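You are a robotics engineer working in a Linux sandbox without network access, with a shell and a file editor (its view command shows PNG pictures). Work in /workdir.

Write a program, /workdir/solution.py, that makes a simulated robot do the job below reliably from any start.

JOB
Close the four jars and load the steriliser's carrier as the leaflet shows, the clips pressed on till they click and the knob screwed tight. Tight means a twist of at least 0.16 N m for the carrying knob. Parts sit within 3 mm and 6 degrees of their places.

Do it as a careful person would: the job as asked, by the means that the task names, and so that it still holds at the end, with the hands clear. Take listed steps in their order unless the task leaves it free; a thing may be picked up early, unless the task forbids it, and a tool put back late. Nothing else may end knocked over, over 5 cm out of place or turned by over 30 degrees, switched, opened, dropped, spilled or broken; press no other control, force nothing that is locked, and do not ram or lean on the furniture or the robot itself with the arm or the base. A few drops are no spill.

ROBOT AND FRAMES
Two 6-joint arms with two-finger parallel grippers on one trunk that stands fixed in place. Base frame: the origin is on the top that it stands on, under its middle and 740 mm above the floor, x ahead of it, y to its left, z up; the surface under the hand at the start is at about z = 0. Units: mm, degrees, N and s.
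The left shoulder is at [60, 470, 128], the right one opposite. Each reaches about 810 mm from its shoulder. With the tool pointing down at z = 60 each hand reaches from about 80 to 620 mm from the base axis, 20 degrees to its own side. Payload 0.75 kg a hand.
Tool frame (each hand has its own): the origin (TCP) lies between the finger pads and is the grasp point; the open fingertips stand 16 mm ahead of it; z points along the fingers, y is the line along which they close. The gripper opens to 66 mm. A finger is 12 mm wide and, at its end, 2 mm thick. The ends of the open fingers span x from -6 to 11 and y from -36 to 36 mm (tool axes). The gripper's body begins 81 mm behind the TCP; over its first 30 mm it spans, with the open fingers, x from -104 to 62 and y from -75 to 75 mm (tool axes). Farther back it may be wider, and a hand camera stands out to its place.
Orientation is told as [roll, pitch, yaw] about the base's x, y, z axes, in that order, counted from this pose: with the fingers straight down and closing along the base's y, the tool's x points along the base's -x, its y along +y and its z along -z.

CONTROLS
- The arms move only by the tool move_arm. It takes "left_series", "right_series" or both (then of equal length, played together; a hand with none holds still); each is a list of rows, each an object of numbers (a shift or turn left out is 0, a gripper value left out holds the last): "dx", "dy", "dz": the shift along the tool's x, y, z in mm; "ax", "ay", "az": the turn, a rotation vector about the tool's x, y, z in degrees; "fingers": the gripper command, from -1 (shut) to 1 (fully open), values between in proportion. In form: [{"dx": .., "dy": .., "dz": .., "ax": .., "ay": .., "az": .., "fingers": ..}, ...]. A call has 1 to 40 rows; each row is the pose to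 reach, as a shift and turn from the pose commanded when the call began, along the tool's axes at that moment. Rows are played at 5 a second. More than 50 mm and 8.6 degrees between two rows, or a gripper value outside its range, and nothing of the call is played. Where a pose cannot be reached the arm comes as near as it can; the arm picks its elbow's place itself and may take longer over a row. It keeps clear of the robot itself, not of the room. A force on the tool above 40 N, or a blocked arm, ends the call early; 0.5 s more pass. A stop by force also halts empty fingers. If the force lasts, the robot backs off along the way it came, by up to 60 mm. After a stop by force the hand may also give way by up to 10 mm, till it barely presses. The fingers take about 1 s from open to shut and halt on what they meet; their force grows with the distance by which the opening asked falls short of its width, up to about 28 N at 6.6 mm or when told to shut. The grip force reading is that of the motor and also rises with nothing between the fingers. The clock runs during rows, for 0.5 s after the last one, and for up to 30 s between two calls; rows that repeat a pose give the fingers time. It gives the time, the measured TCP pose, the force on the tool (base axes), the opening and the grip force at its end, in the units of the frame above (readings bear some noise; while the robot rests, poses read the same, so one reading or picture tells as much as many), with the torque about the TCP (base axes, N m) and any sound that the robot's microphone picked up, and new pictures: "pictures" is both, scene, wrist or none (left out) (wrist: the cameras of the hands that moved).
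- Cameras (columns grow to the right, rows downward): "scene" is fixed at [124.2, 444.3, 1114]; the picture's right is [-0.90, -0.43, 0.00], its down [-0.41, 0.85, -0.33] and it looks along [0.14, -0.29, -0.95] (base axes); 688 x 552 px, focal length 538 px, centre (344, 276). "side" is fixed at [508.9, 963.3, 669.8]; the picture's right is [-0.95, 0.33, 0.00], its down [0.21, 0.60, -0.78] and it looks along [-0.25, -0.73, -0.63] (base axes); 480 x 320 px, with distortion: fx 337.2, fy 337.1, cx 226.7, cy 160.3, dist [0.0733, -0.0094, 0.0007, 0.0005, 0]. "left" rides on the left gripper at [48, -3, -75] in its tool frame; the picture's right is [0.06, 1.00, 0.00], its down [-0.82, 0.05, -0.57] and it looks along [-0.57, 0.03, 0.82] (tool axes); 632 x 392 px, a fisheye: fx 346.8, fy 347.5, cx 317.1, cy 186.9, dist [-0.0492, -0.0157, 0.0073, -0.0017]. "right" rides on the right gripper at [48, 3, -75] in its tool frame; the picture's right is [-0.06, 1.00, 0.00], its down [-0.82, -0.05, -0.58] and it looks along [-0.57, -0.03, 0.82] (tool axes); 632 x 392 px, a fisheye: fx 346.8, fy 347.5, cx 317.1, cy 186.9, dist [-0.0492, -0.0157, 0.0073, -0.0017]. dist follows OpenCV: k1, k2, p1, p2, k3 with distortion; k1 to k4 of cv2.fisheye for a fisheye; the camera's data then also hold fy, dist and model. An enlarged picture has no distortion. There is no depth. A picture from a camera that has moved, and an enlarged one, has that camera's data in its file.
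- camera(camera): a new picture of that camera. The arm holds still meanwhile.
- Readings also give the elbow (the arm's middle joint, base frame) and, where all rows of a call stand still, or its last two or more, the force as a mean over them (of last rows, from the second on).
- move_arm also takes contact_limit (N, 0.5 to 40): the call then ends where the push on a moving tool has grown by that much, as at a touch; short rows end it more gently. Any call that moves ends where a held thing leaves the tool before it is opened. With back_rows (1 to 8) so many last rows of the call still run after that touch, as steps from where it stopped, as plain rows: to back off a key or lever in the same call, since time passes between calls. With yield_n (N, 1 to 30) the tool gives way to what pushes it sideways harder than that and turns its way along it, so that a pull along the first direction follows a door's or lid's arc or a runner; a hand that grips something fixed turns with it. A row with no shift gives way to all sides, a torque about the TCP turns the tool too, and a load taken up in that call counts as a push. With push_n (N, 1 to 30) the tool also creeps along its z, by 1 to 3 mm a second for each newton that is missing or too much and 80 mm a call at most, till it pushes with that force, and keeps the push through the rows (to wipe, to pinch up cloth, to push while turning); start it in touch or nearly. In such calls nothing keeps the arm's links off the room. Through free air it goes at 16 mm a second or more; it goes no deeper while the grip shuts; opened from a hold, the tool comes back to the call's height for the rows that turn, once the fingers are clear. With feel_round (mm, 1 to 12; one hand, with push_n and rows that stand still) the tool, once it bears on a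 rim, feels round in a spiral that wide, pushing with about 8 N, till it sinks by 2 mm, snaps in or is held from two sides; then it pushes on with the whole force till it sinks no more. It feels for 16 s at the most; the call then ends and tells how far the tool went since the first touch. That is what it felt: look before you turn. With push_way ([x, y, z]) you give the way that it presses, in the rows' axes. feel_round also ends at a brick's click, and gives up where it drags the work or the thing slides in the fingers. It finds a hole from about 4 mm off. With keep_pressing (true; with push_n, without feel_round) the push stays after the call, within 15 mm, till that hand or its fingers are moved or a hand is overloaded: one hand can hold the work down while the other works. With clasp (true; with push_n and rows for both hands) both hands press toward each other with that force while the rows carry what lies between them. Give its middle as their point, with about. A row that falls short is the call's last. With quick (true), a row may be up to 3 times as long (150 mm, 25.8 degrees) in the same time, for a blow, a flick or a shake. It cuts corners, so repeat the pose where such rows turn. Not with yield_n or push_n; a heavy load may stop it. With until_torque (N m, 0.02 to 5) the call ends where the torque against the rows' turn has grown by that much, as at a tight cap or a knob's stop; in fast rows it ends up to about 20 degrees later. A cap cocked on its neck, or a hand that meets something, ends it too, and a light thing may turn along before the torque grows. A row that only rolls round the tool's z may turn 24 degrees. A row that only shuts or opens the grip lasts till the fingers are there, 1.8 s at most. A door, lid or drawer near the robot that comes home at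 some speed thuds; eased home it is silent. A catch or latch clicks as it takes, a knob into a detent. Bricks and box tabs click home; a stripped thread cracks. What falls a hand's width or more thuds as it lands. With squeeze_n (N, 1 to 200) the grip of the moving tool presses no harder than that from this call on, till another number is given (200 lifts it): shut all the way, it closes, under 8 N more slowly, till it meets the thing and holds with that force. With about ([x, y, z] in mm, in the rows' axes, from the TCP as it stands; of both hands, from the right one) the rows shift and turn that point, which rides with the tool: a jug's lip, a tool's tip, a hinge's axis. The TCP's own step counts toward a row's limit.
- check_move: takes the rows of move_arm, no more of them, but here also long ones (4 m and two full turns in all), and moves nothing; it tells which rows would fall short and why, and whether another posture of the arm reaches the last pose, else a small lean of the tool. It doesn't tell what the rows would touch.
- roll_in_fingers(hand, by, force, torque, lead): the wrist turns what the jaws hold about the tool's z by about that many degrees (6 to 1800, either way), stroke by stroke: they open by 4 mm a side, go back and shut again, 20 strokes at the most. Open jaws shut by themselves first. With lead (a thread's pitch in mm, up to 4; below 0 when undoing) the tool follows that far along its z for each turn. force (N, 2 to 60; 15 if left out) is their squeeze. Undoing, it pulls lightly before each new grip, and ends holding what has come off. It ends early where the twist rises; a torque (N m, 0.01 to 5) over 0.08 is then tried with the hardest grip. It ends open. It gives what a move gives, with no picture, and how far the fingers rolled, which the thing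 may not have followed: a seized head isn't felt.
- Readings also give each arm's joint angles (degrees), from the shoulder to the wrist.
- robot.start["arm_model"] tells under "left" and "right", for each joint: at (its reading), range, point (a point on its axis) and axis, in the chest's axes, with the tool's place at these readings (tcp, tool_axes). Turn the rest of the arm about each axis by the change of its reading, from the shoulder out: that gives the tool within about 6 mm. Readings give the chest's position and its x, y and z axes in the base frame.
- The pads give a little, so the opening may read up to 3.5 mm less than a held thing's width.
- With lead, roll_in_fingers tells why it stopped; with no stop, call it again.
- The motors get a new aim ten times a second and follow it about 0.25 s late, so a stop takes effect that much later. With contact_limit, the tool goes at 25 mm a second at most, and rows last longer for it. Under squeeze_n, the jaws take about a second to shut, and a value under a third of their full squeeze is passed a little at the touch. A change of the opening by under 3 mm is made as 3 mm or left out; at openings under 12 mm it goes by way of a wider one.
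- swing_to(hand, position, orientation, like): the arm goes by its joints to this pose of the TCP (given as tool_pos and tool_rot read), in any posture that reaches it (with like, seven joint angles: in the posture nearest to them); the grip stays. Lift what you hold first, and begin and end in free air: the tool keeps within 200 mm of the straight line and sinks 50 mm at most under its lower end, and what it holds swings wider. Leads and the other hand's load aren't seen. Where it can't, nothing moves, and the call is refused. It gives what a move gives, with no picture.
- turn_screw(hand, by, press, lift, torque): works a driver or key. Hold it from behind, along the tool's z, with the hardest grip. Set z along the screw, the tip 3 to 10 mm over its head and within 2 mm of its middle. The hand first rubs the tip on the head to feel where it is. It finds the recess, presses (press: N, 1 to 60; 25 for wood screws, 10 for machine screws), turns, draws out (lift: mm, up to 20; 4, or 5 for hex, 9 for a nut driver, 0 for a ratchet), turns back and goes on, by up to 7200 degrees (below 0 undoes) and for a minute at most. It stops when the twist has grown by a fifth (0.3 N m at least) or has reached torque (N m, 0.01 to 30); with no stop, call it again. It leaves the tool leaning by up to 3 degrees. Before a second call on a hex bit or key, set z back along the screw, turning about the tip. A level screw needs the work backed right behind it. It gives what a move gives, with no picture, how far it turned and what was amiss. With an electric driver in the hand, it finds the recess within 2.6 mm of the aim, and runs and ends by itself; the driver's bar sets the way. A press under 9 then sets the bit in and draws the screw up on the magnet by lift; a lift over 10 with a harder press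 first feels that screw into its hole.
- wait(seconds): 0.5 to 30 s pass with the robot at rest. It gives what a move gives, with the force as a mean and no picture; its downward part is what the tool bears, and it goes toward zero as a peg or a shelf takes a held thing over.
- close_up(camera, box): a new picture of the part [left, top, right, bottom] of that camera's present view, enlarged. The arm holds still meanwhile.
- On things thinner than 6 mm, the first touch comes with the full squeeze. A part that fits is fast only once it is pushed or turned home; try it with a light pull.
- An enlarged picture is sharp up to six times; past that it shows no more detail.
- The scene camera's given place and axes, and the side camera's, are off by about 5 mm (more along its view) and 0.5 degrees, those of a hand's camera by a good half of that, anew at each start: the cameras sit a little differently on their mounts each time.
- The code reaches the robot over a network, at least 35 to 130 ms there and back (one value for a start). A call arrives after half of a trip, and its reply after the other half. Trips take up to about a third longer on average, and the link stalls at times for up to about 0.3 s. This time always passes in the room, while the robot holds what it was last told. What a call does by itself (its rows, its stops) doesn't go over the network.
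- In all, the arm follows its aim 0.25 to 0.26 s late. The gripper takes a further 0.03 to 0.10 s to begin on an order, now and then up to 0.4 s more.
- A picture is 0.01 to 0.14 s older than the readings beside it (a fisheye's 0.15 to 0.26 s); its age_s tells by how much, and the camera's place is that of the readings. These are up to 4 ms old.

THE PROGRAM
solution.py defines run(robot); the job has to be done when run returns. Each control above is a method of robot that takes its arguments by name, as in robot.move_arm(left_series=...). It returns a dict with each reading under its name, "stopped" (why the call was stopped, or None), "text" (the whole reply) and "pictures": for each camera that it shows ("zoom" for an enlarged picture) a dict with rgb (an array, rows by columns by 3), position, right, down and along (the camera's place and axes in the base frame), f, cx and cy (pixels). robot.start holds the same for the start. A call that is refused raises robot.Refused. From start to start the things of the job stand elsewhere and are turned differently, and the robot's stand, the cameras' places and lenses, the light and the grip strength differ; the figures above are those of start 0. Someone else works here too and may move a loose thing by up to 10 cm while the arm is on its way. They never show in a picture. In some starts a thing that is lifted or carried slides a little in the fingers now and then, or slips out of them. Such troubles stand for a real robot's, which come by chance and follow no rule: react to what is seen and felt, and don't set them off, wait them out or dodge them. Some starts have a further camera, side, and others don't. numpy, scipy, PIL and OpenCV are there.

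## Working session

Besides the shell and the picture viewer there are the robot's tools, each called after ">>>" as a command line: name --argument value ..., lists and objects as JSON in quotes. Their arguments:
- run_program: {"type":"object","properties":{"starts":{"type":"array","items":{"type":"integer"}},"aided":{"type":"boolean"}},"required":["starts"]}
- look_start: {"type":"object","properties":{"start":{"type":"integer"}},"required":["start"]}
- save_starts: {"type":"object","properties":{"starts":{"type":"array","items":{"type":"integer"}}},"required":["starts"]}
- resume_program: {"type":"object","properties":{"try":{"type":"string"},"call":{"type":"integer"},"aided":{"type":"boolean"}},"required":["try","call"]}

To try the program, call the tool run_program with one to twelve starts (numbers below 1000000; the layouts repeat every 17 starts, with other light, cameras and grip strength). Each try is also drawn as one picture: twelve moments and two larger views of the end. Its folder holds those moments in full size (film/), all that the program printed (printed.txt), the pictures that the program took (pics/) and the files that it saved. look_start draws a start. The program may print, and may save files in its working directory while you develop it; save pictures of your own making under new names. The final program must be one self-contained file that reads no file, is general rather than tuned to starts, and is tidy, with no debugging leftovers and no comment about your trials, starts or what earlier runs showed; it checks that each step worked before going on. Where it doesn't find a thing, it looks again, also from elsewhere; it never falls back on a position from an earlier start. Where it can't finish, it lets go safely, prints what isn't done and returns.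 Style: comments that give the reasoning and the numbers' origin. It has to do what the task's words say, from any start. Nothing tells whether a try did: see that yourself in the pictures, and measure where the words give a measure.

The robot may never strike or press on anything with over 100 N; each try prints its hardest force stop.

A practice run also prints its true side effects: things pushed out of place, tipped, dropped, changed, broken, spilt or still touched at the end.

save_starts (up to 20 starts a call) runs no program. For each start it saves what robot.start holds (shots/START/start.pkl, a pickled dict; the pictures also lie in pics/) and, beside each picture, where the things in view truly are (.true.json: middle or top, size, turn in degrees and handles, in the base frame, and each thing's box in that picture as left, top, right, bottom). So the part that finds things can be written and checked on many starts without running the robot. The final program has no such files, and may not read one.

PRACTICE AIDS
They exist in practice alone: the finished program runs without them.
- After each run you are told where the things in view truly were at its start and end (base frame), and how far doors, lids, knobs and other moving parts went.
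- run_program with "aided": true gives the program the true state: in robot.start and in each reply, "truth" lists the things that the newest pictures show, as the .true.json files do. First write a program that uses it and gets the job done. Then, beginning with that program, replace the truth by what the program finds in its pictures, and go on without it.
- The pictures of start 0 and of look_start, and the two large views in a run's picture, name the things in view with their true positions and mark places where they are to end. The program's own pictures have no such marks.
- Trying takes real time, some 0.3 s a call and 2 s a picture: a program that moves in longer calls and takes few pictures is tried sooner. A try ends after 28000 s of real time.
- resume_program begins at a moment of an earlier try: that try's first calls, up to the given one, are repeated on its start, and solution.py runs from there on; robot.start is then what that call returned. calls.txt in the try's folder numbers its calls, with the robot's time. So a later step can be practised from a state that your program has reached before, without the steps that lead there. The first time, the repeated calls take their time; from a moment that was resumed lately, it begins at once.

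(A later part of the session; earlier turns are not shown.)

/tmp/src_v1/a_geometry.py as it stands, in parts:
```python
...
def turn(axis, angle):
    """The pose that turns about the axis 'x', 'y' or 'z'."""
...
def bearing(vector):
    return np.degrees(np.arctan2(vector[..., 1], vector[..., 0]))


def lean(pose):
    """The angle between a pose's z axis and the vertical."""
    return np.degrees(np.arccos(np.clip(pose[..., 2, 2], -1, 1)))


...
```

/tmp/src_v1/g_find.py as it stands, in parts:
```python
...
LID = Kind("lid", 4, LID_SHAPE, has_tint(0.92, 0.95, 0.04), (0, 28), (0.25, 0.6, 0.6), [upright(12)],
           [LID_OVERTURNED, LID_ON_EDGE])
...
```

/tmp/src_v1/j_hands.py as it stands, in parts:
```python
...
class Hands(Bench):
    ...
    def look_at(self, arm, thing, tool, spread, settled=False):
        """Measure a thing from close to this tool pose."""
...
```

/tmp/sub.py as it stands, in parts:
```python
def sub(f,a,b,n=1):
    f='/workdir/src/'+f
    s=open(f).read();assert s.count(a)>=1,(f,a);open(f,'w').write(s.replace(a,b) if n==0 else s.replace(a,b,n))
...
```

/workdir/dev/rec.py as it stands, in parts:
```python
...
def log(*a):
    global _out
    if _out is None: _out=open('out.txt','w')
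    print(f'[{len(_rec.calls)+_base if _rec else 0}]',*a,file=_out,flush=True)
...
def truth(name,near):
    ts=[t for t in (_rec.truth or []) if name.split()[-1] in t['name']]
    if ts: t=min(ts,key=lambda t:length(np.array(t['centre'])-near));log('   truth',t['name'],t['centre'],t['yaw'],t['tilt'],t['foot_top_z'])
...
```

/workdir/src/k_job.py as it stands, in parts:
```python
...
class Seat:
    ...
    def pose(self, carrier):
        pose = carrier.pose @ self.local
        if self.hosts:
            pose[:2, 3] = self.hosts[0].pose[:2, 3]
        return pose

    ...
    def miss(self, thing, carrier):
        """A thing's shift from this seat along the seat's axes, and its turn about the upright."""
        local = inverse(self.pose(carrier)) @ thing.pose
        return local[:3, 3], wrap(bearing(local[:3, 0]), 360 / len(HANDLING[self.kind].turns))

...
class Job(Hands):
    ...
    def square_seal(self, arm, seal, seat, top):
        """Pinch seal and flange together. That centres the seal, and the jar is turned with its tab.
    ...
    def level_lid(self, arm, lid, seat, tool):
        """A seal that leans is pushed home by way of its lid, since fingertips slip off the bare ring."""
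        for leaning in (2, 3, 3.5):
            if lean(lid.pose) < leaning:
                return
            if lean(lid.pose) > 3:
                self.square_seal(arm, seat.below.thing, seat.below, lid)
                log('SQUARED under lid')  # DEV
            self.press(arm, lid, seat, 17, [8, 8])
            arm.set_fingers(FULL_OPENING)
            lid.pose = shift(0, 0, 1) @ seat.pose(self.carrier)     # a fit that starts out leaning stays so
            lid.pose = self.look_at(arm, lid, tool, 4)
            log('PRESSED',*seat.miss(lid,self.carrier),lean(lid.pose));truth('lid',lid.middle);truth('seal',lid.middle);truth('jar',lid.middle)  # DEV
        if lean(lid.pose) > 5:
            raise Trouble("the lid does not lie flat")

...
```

```bash
cd /workdir && cat src/d_room.py src/i_plan.py
```

```text
# ---------------------------------------------------------------------------------------------
# Keeping clear of things
# ---------------------------------------------------------------------------------------------

def block(x, y, top, radius=0.0, half=(0.0, 0.0), yaw=0.0, wall=np.inf):
    """An obstacle that stands on the table: a rectangle widened by a radius, up to a height.

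    With a wall of finite thickness it is hollow.
    """
    return np.array([x, y, yaw, *half, radius, wall, top], float)


# The trunk's pole and foot and the arms' feet, measured in the scene pictures, and the space behind
# the pole, which the robot keeps its arms out of.
ROBOT_BLOCKS = [block(0, 0, 1200, 25), block(0, 0, 60, 55), block(-130, 0, 1200, 40, (50, 80))] + [
    part for y in (470, -470) for part in (block(60, y, 25, 105), block(60, y, 180, 80))]


def finger_outline(opening, levels):
    """For each level (tool z) the finger's span in x and its inner and outer y.

    Measured in close-ups that one hand took of the other: the fingers are wedges whose inner
    faces part by 4 degrees toward the hand.
    """
    half = opening / 2
    return (np.interp(levels, [-58, -40, 16], [-26, -18.7, -1.7]),
            np.interp(levels, [-58, -20, 16], [29, 16, 8.2]),
            half + np.interp(levels, [-80, 16], [7, 0]),
            half + np.interp(levels, [-60, -20, 16], [28, 15.2, 1.85]))


def hand_balls(opening):
    """Balls (x, y, z, radius) in the tool frame that cover the hand, margin included.

    The margin grows from the fingertips, which the hand camera guides, to the hand's body.
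    """
    levels = np.array([16, 9, 0, -10, -22, -34, -46, -58, -70])
    balls = [grid(np.linspace(left, right, 3 if z > -5 else 5), [-outer, -inner, inner, outer], z,
                  np.interp(z, [-58, 16], [3.5, 0.8]))
             for z, left, right, inner, outer in zip(levels, *finger_outline(opening, levels))]
    balls += [grid([-18, 0, 18], np.linspace(-66, 66, 9), [-92], [15]),        # the fingers' rail
              grid([34, 50], [0], [-85], [17]),                                # the camera
              grid([-101, -88, -72], [-11, 11], [-110, -132], [18]),           # the box opposite it
              grid([0], [0], [-135, -165, -200], [48])]                        # motor and wrist
    return np.vstack(balls)


def behind_tips(balls):
    return balls[balls[:, 2] <= 0]


def carried(pose, balls):
    """Balls taken along by a pose, or by each pose of a stack."""
    centres = apply(pose, balls[:, :3])
    return np.concatenate([centres, np.broadcast_to(balls[:, 3:], centres.shape[:-1] + (1,))], -1)


def beside(x, y, obstacle):
    """How far these places are from a block, seen from above; below 0 inside it."""
    middle_x, middle_y, yaw, half_x, half_y, rounding, wall, _ = obstacle
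    cos, sin = np.cos(np.radians(yaw)), np.sin(np.radians(yaw))
    u = np.abs(cos * (x - middle_x) + sin * (y - middle_y)) - half_x
    v = np.abs(cos * (y - middle_y) - sin * (x - middle_x)) - half_y
    outside = np.hypot(np.maximum(u, 0), np.maximum(v, 0)) + np.minimum(np.maximum(u, v), 0) - rounding
    return np.maximum(outside, -outside - wall)


def clearance(balls, blocks, enough=40.0):
    """The least gap between each set of balls and the blocks or the table, up to enough."""
    x, y, z, radius = np.moveaxis(balls, -1, 0)
    gaps = np.minimum(z - radius, enough)
    for obstacle in blocks:
        middle_x, middle_y, _, half_x, half_y, rounding, _, top = obstacle
        span = np.hypot(half_x, half_y) + rounding + enough + radius.max(initial=0)
        if x.size and x.min() - span < middle_x < x.max() + span and y.min() - span < middle_y < y.max() + span:
            near = (z - radius < top + enough) & (np.abs(x - middle_x) < span) & (np.abs(y - middle_y) < span)
            aside, above = beside(x[near], y[near], obstacle), z[near] - top
            outside = np.hypot(np.maximum(aside, 0), np.maximum(above, 0))
            gaps[near] = np.minimum(gaps[near], outside + np.minimum(np.maximum(aside, above), 0) - radius[near])
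    return gaps.min(-1)


def arm_clearance(arm, joints, balls, blocks, enough=40.0):
    """The clearance of the forearm, and of balls that ride with the tool, at each posture."""
    _, fore, tool = arm.links(joints)
    forearm = grid(np.linspace(0, 270, 10), [0], [0], [38])
    return clearance(np.concatenate([carried(tool, balls), carried(fore, forearm)], -2), blocks, enough)


def travel(joints):
    """The length of a joint move, in steps of 2 degrees of the arm or 6 of the wrist."""
    return np.max(np.abs(joints) / [2, 2, 2, 6, 6, 6], -1)


def between(*postures):
    return np.vstack([np.linspace(a, b, int(travel(b - a)) + 2)[1:] for a, b in zip(postures, postures[1:])])


def lowest(tool, balls):
    return np.min(apply(tool, balls[:, :3])[..., 2] - balls[:, 3], -1)


def ways_out(arm, joints, balls):
    """The posture itself, and others that are lifted to various heights, drawn in and swung aside."""
    height, reach, aside = grid([110, 175, 225, 280], [600, 380], [0, -8, 8]).T
    tool = arm.tool(joints)
    rise = np.maximum(height - lowest(tool, balls), 0)
    wrist = tool[:3, 3] - HAND_LENGTH * tool[:3, 2] - SHOULDERS[arm.side][:3, 3]
    room = np.minimum(reach, np.sqrt(np.maximum(595 ** 2 - (wrist[2] + rise) ** 2, 1)))     # 595: the elbow's limit
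    pull = wrist[:2, None] * (np.minimum(1, room / length(wrist[:2])) - 1)
    lifted = arm.solve(shift(*pull, rise) @ tool)
    lifted[np.abs(lifted - joints)[:, [3, 5]].max(1) > 60, 3:] = joints[3:]     # rather than flip the wrist
    lifted[:, 0] += aside
    # A stretched arm cannot rise without drawing in, unless it lets the hand tip up with it.
    tipped = joints - grid([0], [7, 14, 24], [0, -8], [0], [0], [0])
    return np.vstack([joints, np.clip([*lifted, *tipped], JOINT_LOW, JOINT_HIGH)])


def route(arm, goal, balls, blocks):
    """A path to the goal posture: straight if that is free, else up, across and down."""
    ends = np.array([arm.joints, goal])
    tips, floors = arm.tool(ends)[:, :3, 3], lowest(arm.tool(ends), balls)
    gaps = arm_clearance(arm, ends, balls, blocks)

    def risk(path):
        # On the way the arm trails its path by a centimetre or two, so it needs 28 mm, and it stays
        # above a jar's height in case one has been moved. Near the ends it only has to gain room.
        tools = arm.tool(path)
        far = length(tools[..., None, :3, 3] - tips)
        need = np.minimum(28, np.min(gaps + 0.15 * far, -1) - 1)
        short = (need - arm_clearance(arm, path, balls, blocks)) / np.maximum(need, 2)
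        low = np.minimum(95, np.min(floors + 0.6 * far, -1) - 25) - lowest(tools, balls)
        return np.where(short.max(-1) < 0.7, 60 * short.max(-1).clip(0) + low.max(-1).clip(0), np.inf)

    if risk(between(*ends)) == 0:
        return between(*ends)
    outs, ins = (ways_out(arm, end, balls) for end in ends)
    out_costs, in_costs = (travel(ways - end) + risk(np.linspace(end, ways, 16, axis=1))
                           for end, ways in zip(ends, (outs, ins)))
    bounds = out_costs[:, None] + travel(outs[:, None] - ins) + in_costs
    best, least = None, np.inf
    for i, j in zip(*np.unravel_index(np.argsort(bounds, None), bounds.shape)):
        if bounds[i, j] >= least:
            break
        cost = bounds[i, j] + risk(between(outs[i], ins[j]))
        if cost < least:
            best, least = between(ends[0], outs[i], ins[j], goal), cost
    if best is None:
        raise Trouble(f"no free way for the {arm.side} arm")
    return best


# ---------------------------------------------------------------------------------------------
# Ways to hold each thing, and which of them the arms can use
# ---------------------------------------------------------------------------------------------

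TIP, TIP_HALF = np.array([3.25, 0.0, 16.0]), 5.0    # the middle and half width of the fingertips' edge


class Grip:
    """The tool's pose on a thing and the width that it meets there.

    Its cost is added to a plan's. Some grips only serve to shift a thing, not to seat it, and some
    only hold a thing that hangs plumb. With others the fingers are in the way, and the thing has to
    drop the last millimetres. A light, thin part may be met askew, by any of the angles in skews:
    the closing fingers turn it straight.
    """

    def __init__(self, pose, width, cost=0.0, seats=True, plumb=False, drop=0.0, skews=(0,)):
        self.pose, self.width, self.cost = pose, width, cost
        self.seats, self.plumb, self.drop, self.skews = seats, plumb, drop, grid(skews, [0])
        self.opening = min(FULL_OPENING, width + 13 + max(skews) / 10)

    def tool(self, poses, skews):
        """The tool's poses on the thing, turned about the fingertips: round the upright, and sideways."""
        yaw, roll = np.moveaxis(skews, -1, 0)
        tools = poses @ self.pose @ shift(*TIP) @ turn("x", roll) @ shift(*-TIP)
        x, y, _ = np.moveaxis(apply(tools, [TIP])[..., 0, :], -1, 0)
        dip = np.abs(tools - poses @ self.pose)[..., 2, 1] * self.opening / 2     # of the lower finger
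        return shift(x, y, dip / 2) @ turn("z", yaw) @ shift(-x, -y) @ tools


def pinch(height, tilt, depth=0.0):
    """Fingers that close along y and reach depth beyond the point at this height on the z axis.

    They lean by tilt; above 0 the camera is on the upper side.
    """
    return shift(0, 0, height) @ turn("y", 180 + tilt) @ shift(0, 0, depth) @ shift(*-TIP)


def pinch_above(floor, tilt):
    """A pinch for low things: the tip's lower corner is at floor, 3 mm beyond the z axis at most."""
    sin, cos = np.sin(np.radians(tilt)), np.cos(np.radians(tilt))
    return shift(-np.clip(tilt / 10, -2, 2) * cos, 0, floor + TIP_HALF * abs(sin)) @ pinch(0, tilt)


def touch(height, tilt):
    """Fingertips that press, with their lower corners, on a level at this height."""
    sin, cos = np.sin(np.radians(tilt)), np.cos(np.radians(tilt))
    return shift(-np.sign(tilt) * TIP_HALF * cos) @ pinch(height + TIP_HALF * abs(sin), tilt)


def seal_grips():
    """A ring squashes when it is gripped across, so it is taken by its tab or by its wall."""
    # The camera is on the ring's side of the tab, and the hand leans away from the ring if at all.
    grips = [Grip(shift(35.5 + tilt / 40) @ pinch_above(-0.5, tilt), 10) for tilt in (0, 10, 20, 30, 40)]
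    # At the wall, the inner finger has to clear the jar's lip, 4 mm above the seat, as the hand sags by 2.
    # Leaning fingers hold the wall by their corners, and may tip the ring. From one side they hide the tab.
    return grips + [Grip(turn("z", around) @ shift(25.85) @ turn("z", side) @ pinch_above(-0.5, tilt), 5.5,
                         0.5 + abs(tilt) / 30 + 0.3 * (side * (180 - around) < 0), drop=6.5)
                    for around in range(30, 360, 30) for side in (90, -90) for tilt in (0, 15, -15, 30, -30)]


def clip_grips():
    sides = turn("z", [0, 180])     # the camera may be on either side
    # By the ends of the block, 3 mm from the bar. At 45 degrees this takes a lying clip and stands it up.
    grips = []
    for angle in (0, 20, 45, 60):
        sin, cos = np.sin(np.radians(angle)), np.cos(np.radians(angle))
        tip = shift(0, -min(angle / 22, 5.5 - TIP_HALF * cos), 4 + TIP_HALF * sin) @ turn("z", 90)
        grips += [Grip(tip @ side @ pinch(0, tilt), 26.2, 0.2, tilt >= -20, skews=(0, 10, -10))
                  for side, tilt in zip(sides, (angle, -angle))]
    tilts, skews = (0, 15, -15, 30, -30, 42, -45, -52), (0, 15, -15, 30, -30)
    # Standing, by the sides of the block.
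    grips += [Grip(pinch_above(2, tilt), 14, skews=skews if abs(tilt) > 40 else (0,)) for tilt in tilts]
    # Lying, across the bar and the block, or from the open side by a leg.
    lying = turn("x", -90)
    grips += [Grip(lying @ shift(0, -5.2) @ side @ pinch_above(-5, tilt), 10.4, 0, False, skews=skews)
              for side in sides for tilt in tilts]
    legs = lying @ shift([-31.5, 31.5], 13) @ turn("z", 90)
    grips += [Grip(leg @ side @ pinch_above(-5, way * tilt), 3.5, 0.6, False, skews=skews)
              for leg in legs for side, way in zip(sides, (1, -1)) for tilt in (30, 42, 52)]
    return grips


class Handling:
    """How a kind of thing is moved.

    turns are those about its z axis after which it is the same. It first meets its seat at the
    height mouth above it, and may be set down on the way in the poses of rests. In the hand, where
    it is close and plain to see, its edges have to fit with at least the score sure. Where it is
    cramped, the fingers may lean sideways by one of rolls, and tip it as they close.
    """

    def __init__(self, grips, turns, mouth, rests, sure, rolls=(0,)):
        self.grips, self.turns, self.mouth, self.rests, self.sure = grips, turn("z", turns), mouth, rests, sure
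        self.lift = mouth + 10      # so far it is lifted straight out of a place
        self.leeway = grid([0, -5, 5], rolls)

    def skews(self, grip, cramped):
        return (grip.skews[:, None] + self.leeway).reshape(-1, 2) if cramped else grip.skews


ROUND, TILTS = np.arange(0, 360, 15), (0, 10, -10, 20, -20, 30, -30, 40, -40)
YAWS = turn("z", np.arange(0, 360, 30))
# Leaning by these, the hand can turn a round thing from its side onto its foot, or from its head onto its side.
OVERTURNS = (45, -45, -60, 90, -90, 120, 135, -135)
JAR_HANDLING = Handling(
    # It hangs from its flange. A lying jar is held at its middle, where its weight has no lever.
    [Grip(pinch(74.5, tilt, 10), 57.2, plumb=True) for tilt in TILTS]
    + [Grip(pinch(74.5, tilt, 4), 57.2, 0.6, False, plumb=True) for tilt in (55, -60, -70)]
    + [Grip(pinch(42, tilt, 10), 51.4, 0.3, False) for tilt in OVERTURNS],
    ROUND, RING_TOP - SEAT_LEVEL, [np.eye(4), *(YAWS @ JAR_ON_SIDE.pose)], 0.35)
HANDLING = {
    **{kind: JAR_HANDLING for kind in JARS},
    SEAL: Handling(seal_grips(), [0], 4, [*YAWS], 0.72),
    # The tips stay above the underside of the rim, which comes to lie on the seal. Where there is no
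    # room round it, they only just reach its middle, or take it by its spigot if it is overturned.
    LID: Handling([Grip(pinch_above(8, tilt), 57) for tilt in (*TILTS, -50)]
                  + [Grip(shift(4.5 * np.sign(tilt)) @ pinch_above(8, tilt), 57, 3, False) for tilt in (40, -45, -60)]
                  + [Grip(pinch(11.2, tilt, 2), 57, 1, False) for tilt in OVERTURNS]
                  + [Grip(turn("x", 180) @ pinch_above(-6.4, tilt), 35, 1.5, False) for tilt in (0, 25, -25, 45, -45)],
                  ROUND, 7, [np.eye(4), LID_OVERTURNED.pose, *(YAWS @ LID_ON_EDGE.pose)], 0.6),
    CLIP: Handling(clip_grips(), [0, 180], 23.4, [*(YAWS @ CLIP_ON_SIDE.pose), *(YAWS[:6] @ CLIP_ON_LEGS.pose)],
                   0.45, (0, -10, 10, -20, 20)),
    # The wrist's roll turns the knob, so the tool's axis runs through it and leans as little as it can.
    KNOB: Handling([Grip(shift(0, 0, 26) @ turn("y", 180 + tilt), 36, min(abs(tilt) / 25, 0.8), abs(tilt) <= 20)
                    for tilt in (*TILTS, 3, -3, 6, -6, 15, -15, -52)]
                   + [Grip(pinch(25, tilt, 4), 36, 1, False) for tilt in OVERTURNS],
                   ROUND, STUD_TOP - WASHER_TOP, [np.eye(4), *(YAWS @ KNOB_ON_SIDE.pose)], 0.45),
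    # Held by its cap, it hides its own foot and the tube from the camera, so the stem is preferred.
    THERMOMETER: Handling([Grip(pinch(176, tilt, 6), 16.6, 0.8 + (tilt < 0), plumb=True) for tilt in (0, 25, -25)]
                          + [Grip(pinch(150, tilt, depth), 14.6, 0.5 * (tilt < 0) - 0.3 * (tilt / 40) ** 2 + 2 / depth)
                             for tilt in (45, 60, 75, -45, -60, -75) for depth in (8, 3)],
                          ROUND, TUBE_TOP - SEAT_LEVEL, [], 0.45),
}
BACK_OFF = shift(0, 0, -28)     # this far back along the fingers, the open hand is clear of any thing


def posture_cost(arm, tools):
    """How awkward these tool poses are for the arm. The risk of one more move counts as 1."""
    joints = arm.solve(tools)
    _, _, elbow, forearm, wrist, roll = np.moveaxis(joints, -1, 0)
    room = np.minimum(elbow - JOINT_LOW[2], np.min(np.minimum(joints - JOINT_LOW, JOINT_HIGH - joints), -1))
    cost = (0.3 * ((180 - lean(tools)) / 40) ** 2 + 0.4 * np.exp(-np.abs(room) / 6)
            + 0.15 * (forearm / 90) ** 2 + 0.04 * (roll / 160) ** 2 + 0.3 * np.exp(-np.abs(wrist - JOINT_LOW[4]) / 15))
    return np.where(arm.allows(joints), cost, np.inf)


def stance_cost(arm, tools, openings, lift, blocks=None):
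    """The cost of taking or leaving a thing with the tool at these poses, open and shut."""
    cost = np.maximum(posture_cost(arm, tools), posture_cost(arm, shift(0, 0, lift) @ tools))
    able = np.isfinite(cost)
    if blocks is not None and able.any():
        # The fingertips may come right down to what the thing lies on, hence the 3 mm.
        passed = shift(0, 0, 3) @ np.array([tools[able], tools[able] @ BACK_OFF, shift(0, 0, lift) @ tools[able]])
        joints, balls = arm.solve(passed), np.unique(np.vstack([*map(hand_balls, openings)]), axis=0)
        gaps = arm_clearance(arm, joints, balls, blocks, 20).min(0)
        crowding = 0.5 * np.exp(-arm_clearance(arm, joints[0], behind_tips(balls), blocks, 20).clip(0) / 6)
        cost[able] += np.where((gaps > 1.5) & arm.allows(joints[1]), crowding, np.inf)
    return cost


def turn_costs(arm, handling, grip, poses, blocks, skews=None):
    """The cost of a grip for each skew, each of a thing's poses and each of its turns.

    Skews are for picking up. Then the pose is a measured one, which may be sunk 2.5 mm into the table.
    """
    cost = np.where(grip.plumb & (lean(poses) > 15), np.inf, grip.cost / 2)[:, None]
    poses, skews = (poses, np.zeros((1, 2))) if skews is None else (shift(0, 0, 2.5) @ poses, skews)
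    tools = grip.tool(poses[:, None] @ handling.turns, skews[:, None, None])
    return (stance_cost(arm, tools, (grip.opening, grip.width), handling.lift, blocks) + cost
            + (np.abs(skews) @ [1 / 40, 1 / 10])[:, None, None])


def grip_costs(arms, handling, poses, blocks=None):
    """For each of a thing's poses, each arm and each grip, the cost at the best of its turns."""
    return np.moveaxis([[turn_costs(arm, handling, grip, poses, blocks).min((0, 2))
                         for grip in handling.grips] for arm in arms], 2, 0)


def picking_costs(arms, thing, blocks):
    """For each arm and grip the cost of picking the thing up; in a cramped place, with more skews."""
    handling, poses = HANDLING[thing.kind], thing.pose[None]
    for cramped in (False, True):
        costs = np.array([[turn_costs(arm, handling, grip, poses, blocks, handling.skews(grip, cramped)).min()
                           for grip in handling.grips] for arm in arms])
        if np.isfinite(costs).any():
            break
    return costs + cramped


def best_turn(arm, thing, grip, pose, blocks, picking=False):
    """Of the poses in which the thing is the same, the one that suits the arm best, and the skew."""
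    handling = HANDLING[thing.kind]
    for skews in [handling.skews(grip, cramped) for cramped in (False, True)] if picking else [None]:
        costs = turn_costs(arm, handling, grip, pose[None], blocks, skews)[:, 0]
        if np.isfinite(costs.min()):
            skew, best = np.unravel_index(costs.argmin(), costs.shape)
            return pose @ handling.turns[best], skews[skew] if picking else None
    raise Trouble(f"the {arm.side} hand has no room for the {thing.kind.name}")


def free_spots(blocks):
    """Places on the table with room for any of the things and the fingers, and how crowded they are."""
    spots = grid(np.arange(110, 540, 40), np.arange(-440, 441, 40), [0])
    room = beside(spots[:, :1], spots[:, 1:2], np.array(blocks).T).min(1)
    return spots[room > 55], 0.6 * np.exp(-(room[room > 55] - 55) / 25)


def plan(arms, thing, seat, blocks, seat_blocks, failures, coming=()):
    """The first move of the cheapest way to a seat: arm, grip, and where to (None for the seat).

    Where no one grip will do, the thing is set down on the table on the way, up to three times.
    Obstacles are checked only at those stops that the cheapest way comes to use. failures holds
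    the pairs of arm and grip that have gone wrong; others get their turn first. With blocks that
    are yet to come, the first move goes to a stop, where the thing is to wait.
    """
    handling = HANDLING[thing.kind]
    poses = np.array([thing.pose, seat])
    costs = np.array([picking_costs(arms, thing, blocks), *1.5 * grip_costs(arms, handling, poses[1:], seat_blocks)])
    costs[1] += [0 if grip.seats else np.inf for grip in handling.grips]
    costs += [[0.2 * failures.count((arm, grip)) ** 2 for grip in handling.grips] for arm in arms]
    crowding, blocks = np.zeros(2), [*blocks, *coming]
    # What stands upright is not laid down again.
    rests = np.array([rest for rest in handling.rests if lean(rest) < 45 or lean(thing.pose) > 45])
    if len(rests) and (coming or np.min(costs[0] + costs[1]) > 1):
        spots, crowded = free_spots(blocks)
        stops = (shift(*spots.T)[:, None] @ rests).reshape(-1, 4, 4)
        poses, costs = np.vstack([poses, stops]), np.vstack([costs, grip_costs(arms, handling, stops) + 0.05])
        costs[2:] += np.tile(clear_of_table(handling, rests), (len(spots), 1))[:, None]
        crowding = np.append(crowding, np.repeat(crowded, len(rests)))
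    unchecked = np.isfinite(costs) & (np.arange(len(poses)) > 1)[:, None, None]
    while True:
        remaining = np.where(np.arange(len(poses)) == 1, 0, np.inf)
        for _ in range(4):
            onward = costs + (remaining + crowding)[:, None, None]
            totals = 1 + costs + onward.min(0)
            if coming:
                totals[0] = 1 + costs[0] + onward[2:].min(0, initial=np.inf)
            remaining = np.minimum(remaining, totals.min((1, 2)))
        if not np.isfinite(remaining[0]):
            raise Lost(thing, "cannot be brought to its place from where it seems to be")
        way, moves = [0], []
        while way[-1] != 1:
            moves.append(np.unravel_index(totals[way[-1]].argmin(), totals.shape[1:]))
            first = 2 if coming and way == [0] else 1
            way.append(first + onward[first:, moves[-1][0], moves[-1][1]].argmin())
        doubtful = [(a, g, stop) for (a, g), *ends in zip(moves, way, way[1:])
                    for stop in ends if unchecked[stop, a, g]]
        if not doubtful:
            log('plan',[(arms[a].side,int(g),round(180-float(lean(poses[n]@handling.grips[g].pose))),poses[n][:2,3].round().tolist()) for (a,g),n in zip(moves,way[1:])],round(remaining[0],2))  # DEV
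            return arms[moves[0][0]], handling.grips[moves[0][1]], None if way[1] == 1 else poses[way[1]]
        for a, g, stop in doubtful:
            # Checking the next best stops along with it takes hardly longer.
            batch = np.append(np.argsort(np.where(unchecked[:, a, g], onward[:, a, g], np.inf))[:25], stop)
            batch = batch[unchecked[batch, a, g]]
            if len(batch):
                costs[batch, a, g] = turn_costs(arms[a], handling, handling.grips[g], poses[batch], blocks)[0].min(1)
                unchecked[batch, a, g] = False


def clear_of_table(handling, rests):
    """For each rest and grip, 0 if the hand stays above the table and else an endless cost."""
    tools = shift(0, 0, 3) @ rests[:, None] @ handling.turns
    return np.transpose([np.where(clearance(carried(tools @ grip.pose, hand_balls(grip.opening)), []).max(1) > 1.5,
                                  0, np.inf) for grip in handling.grips])
```

```bash
cd /workdir && grep -l "119 N" runs/*/out.txt; grep -h -B14 -A6 "119 N" runs/05*/out.txt runs/060*/out.txt | cut -c1-260 | head -60; echo; grep -o "limit at [0-9]* N" runs/0[4-6]*/out.txt runs/055*/printed.txt | awk -F'limit at ' '{split($2,a," "); if (a[1]>55) print}'
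```

```text
runs/050_start316/out.txt
[296] in hand seal [ 0.14 -0.46  0.03  0.02  0.01 -0.32] score 0.99 seen 0.45 open 8.8 slide [ 0.44 -0.26 -0.47  0.02 -0.04 -0.32]
[300] measure damson jar moved [-0.22 -0.04  0.35 -0.13  0.04  0.01] score 0.88 seen 0.45
[303]   scores 0.99 0.99 
[303] in hand seal [ 0.02  0.18  0.03 -0.03  0.02  0.15] score 0.99 seen 0.44 open 8.8 slide [ 0.46 -0.17 -0.43 -0.01 -0.02 -0.17]
[305]   settle [-0.73 -0.08 -0.69]
[307]   settle [-0.18 -0.28  0.66]
[308]   down -1.5 [-0.13 -0.11  0.57] [2.7, 6.4, 9.3] None None
[313] measure seal moved [-0.14  0.33  0.17 -0.38  0.66  0.13] score 0.98 seen 0.89
[313] LET GO seal [0.13 0.42 1.08] 0.14320095043180459 0.8394744853216175
[313]    truth rubber seal [299.0, -43.0, 92.0] 45.0 0 [90.0, 94.0]
[317]   settle [-0.52  0.52 -0.26]
[318]   press [-0.    0.73  0.85] [2.4, 2.7, 10.3] None None
[319]   press [-0.03  0.79  0.37] [0.0, 1.1, 18.3] None None
[320]   press [-0.03  0.79  0.37] [3.6, 7.2, 30.6] None None
[321] TROUBLE the right arm was stopped: stopped in row 3 (right hand): the force on the tool passed its limit at 119 N (the readings are from after the stop); the commanded pose is now the measured one ['  File "solution.py", line 2573, in press', '    ~~~~~~
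[321] STEP BACK
[323] plan [('right', 60, 0, [301.0, -50.0])] 1.7
[327] measure seal moved [-4.26 -4.34  0.2  -0.02  0.18  7.16] score 0.11 seen 0.80
[329] measure seal moved [ 27.17  25.13  -2.48  -0.47   0.07 -15.49] score 0.16 seen 0.76
[329] TROUBLE the seal is not where it was ['  File "solution.py", line 2186, in look_at', '           ~~~~~~~~~~~~^^^^^^^^^^^^^^^^^^^^^^^^^^^^^', '    raise Lost(thing)']
[329] look_around [302.52 -48.5    0.  ] ['seal']

runs/050_start314/out.txt:limit at 101 N
runs/050_start314/out.txt:limit at 101 N
runs/050_start316/out.txt:limit at 119 N
```

```bash
cd /workdir && cp -r src /tmp/src_v2 && python3 - <<'EOF'
exec(open('dev/sub.py').read())
sub('k_job.py','''        """A seal that leans is pushed home by way of its lid, since fingertips slip off the bare ring."""
        for leaning in (2, 3, 3.5):
            if lean(lid.pose) < leaning:
                return
            if lean(lid.pose) > 3:
                self.square_seal(arm, seat.below.thing, seat.below, lid)
''','''        """A seal that leans is pushed home by way of its lid, since fingertips slip off the bare ring."""
        seal = seat.below.thing
        for leaning in (2, 3, 3.5):
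            # The lid may have dragged the seal round. Through the glass its turn is seen to about 2 degrees.
            with contextlib.suppress(Lost):
                seal.pose = self.look_at(arm, seal, tool, 3, settled=True)
            turned = abs(seat.below.miss(seal, self.carrier)[1]) > 4
            log('UNDER LID',*seat.below.miss(seal,self.carrier),bearing(seal.pose[:3,0]));truth('seal',seal.middle)  # DEV
            if lean(lid.pose) < leaning and not turned:
                return
            if lean(lid.pose) > 3 or turned:
                self.square_seal(arm, seal, seat.below, lid)
''')
EOF
cat > dev/x3.py <<'EOF'
_ll=Job.level_lid;_cnt=[0]
def _fake(self,arm,lid,seat,tool):
    _cnt[0]+=1
    k=int(abs(self.robot.start['left_tool_pos'][1])*10)
    if _cnt[0]==1+k%4:
        seal=seat.below.thing;d=[11,-7,-14,6,20][k%5];log('FAKE',d)
        seal.pose=seal.pose@turn('z',d)
        self.square_seal(arm,seal,seat.below,lid)
    _ll(self,arm,lid,seat,tool)
Job.level_lid=_fake
EOF
./mk.sh dev/x3.py
```

```text
(no output)
```

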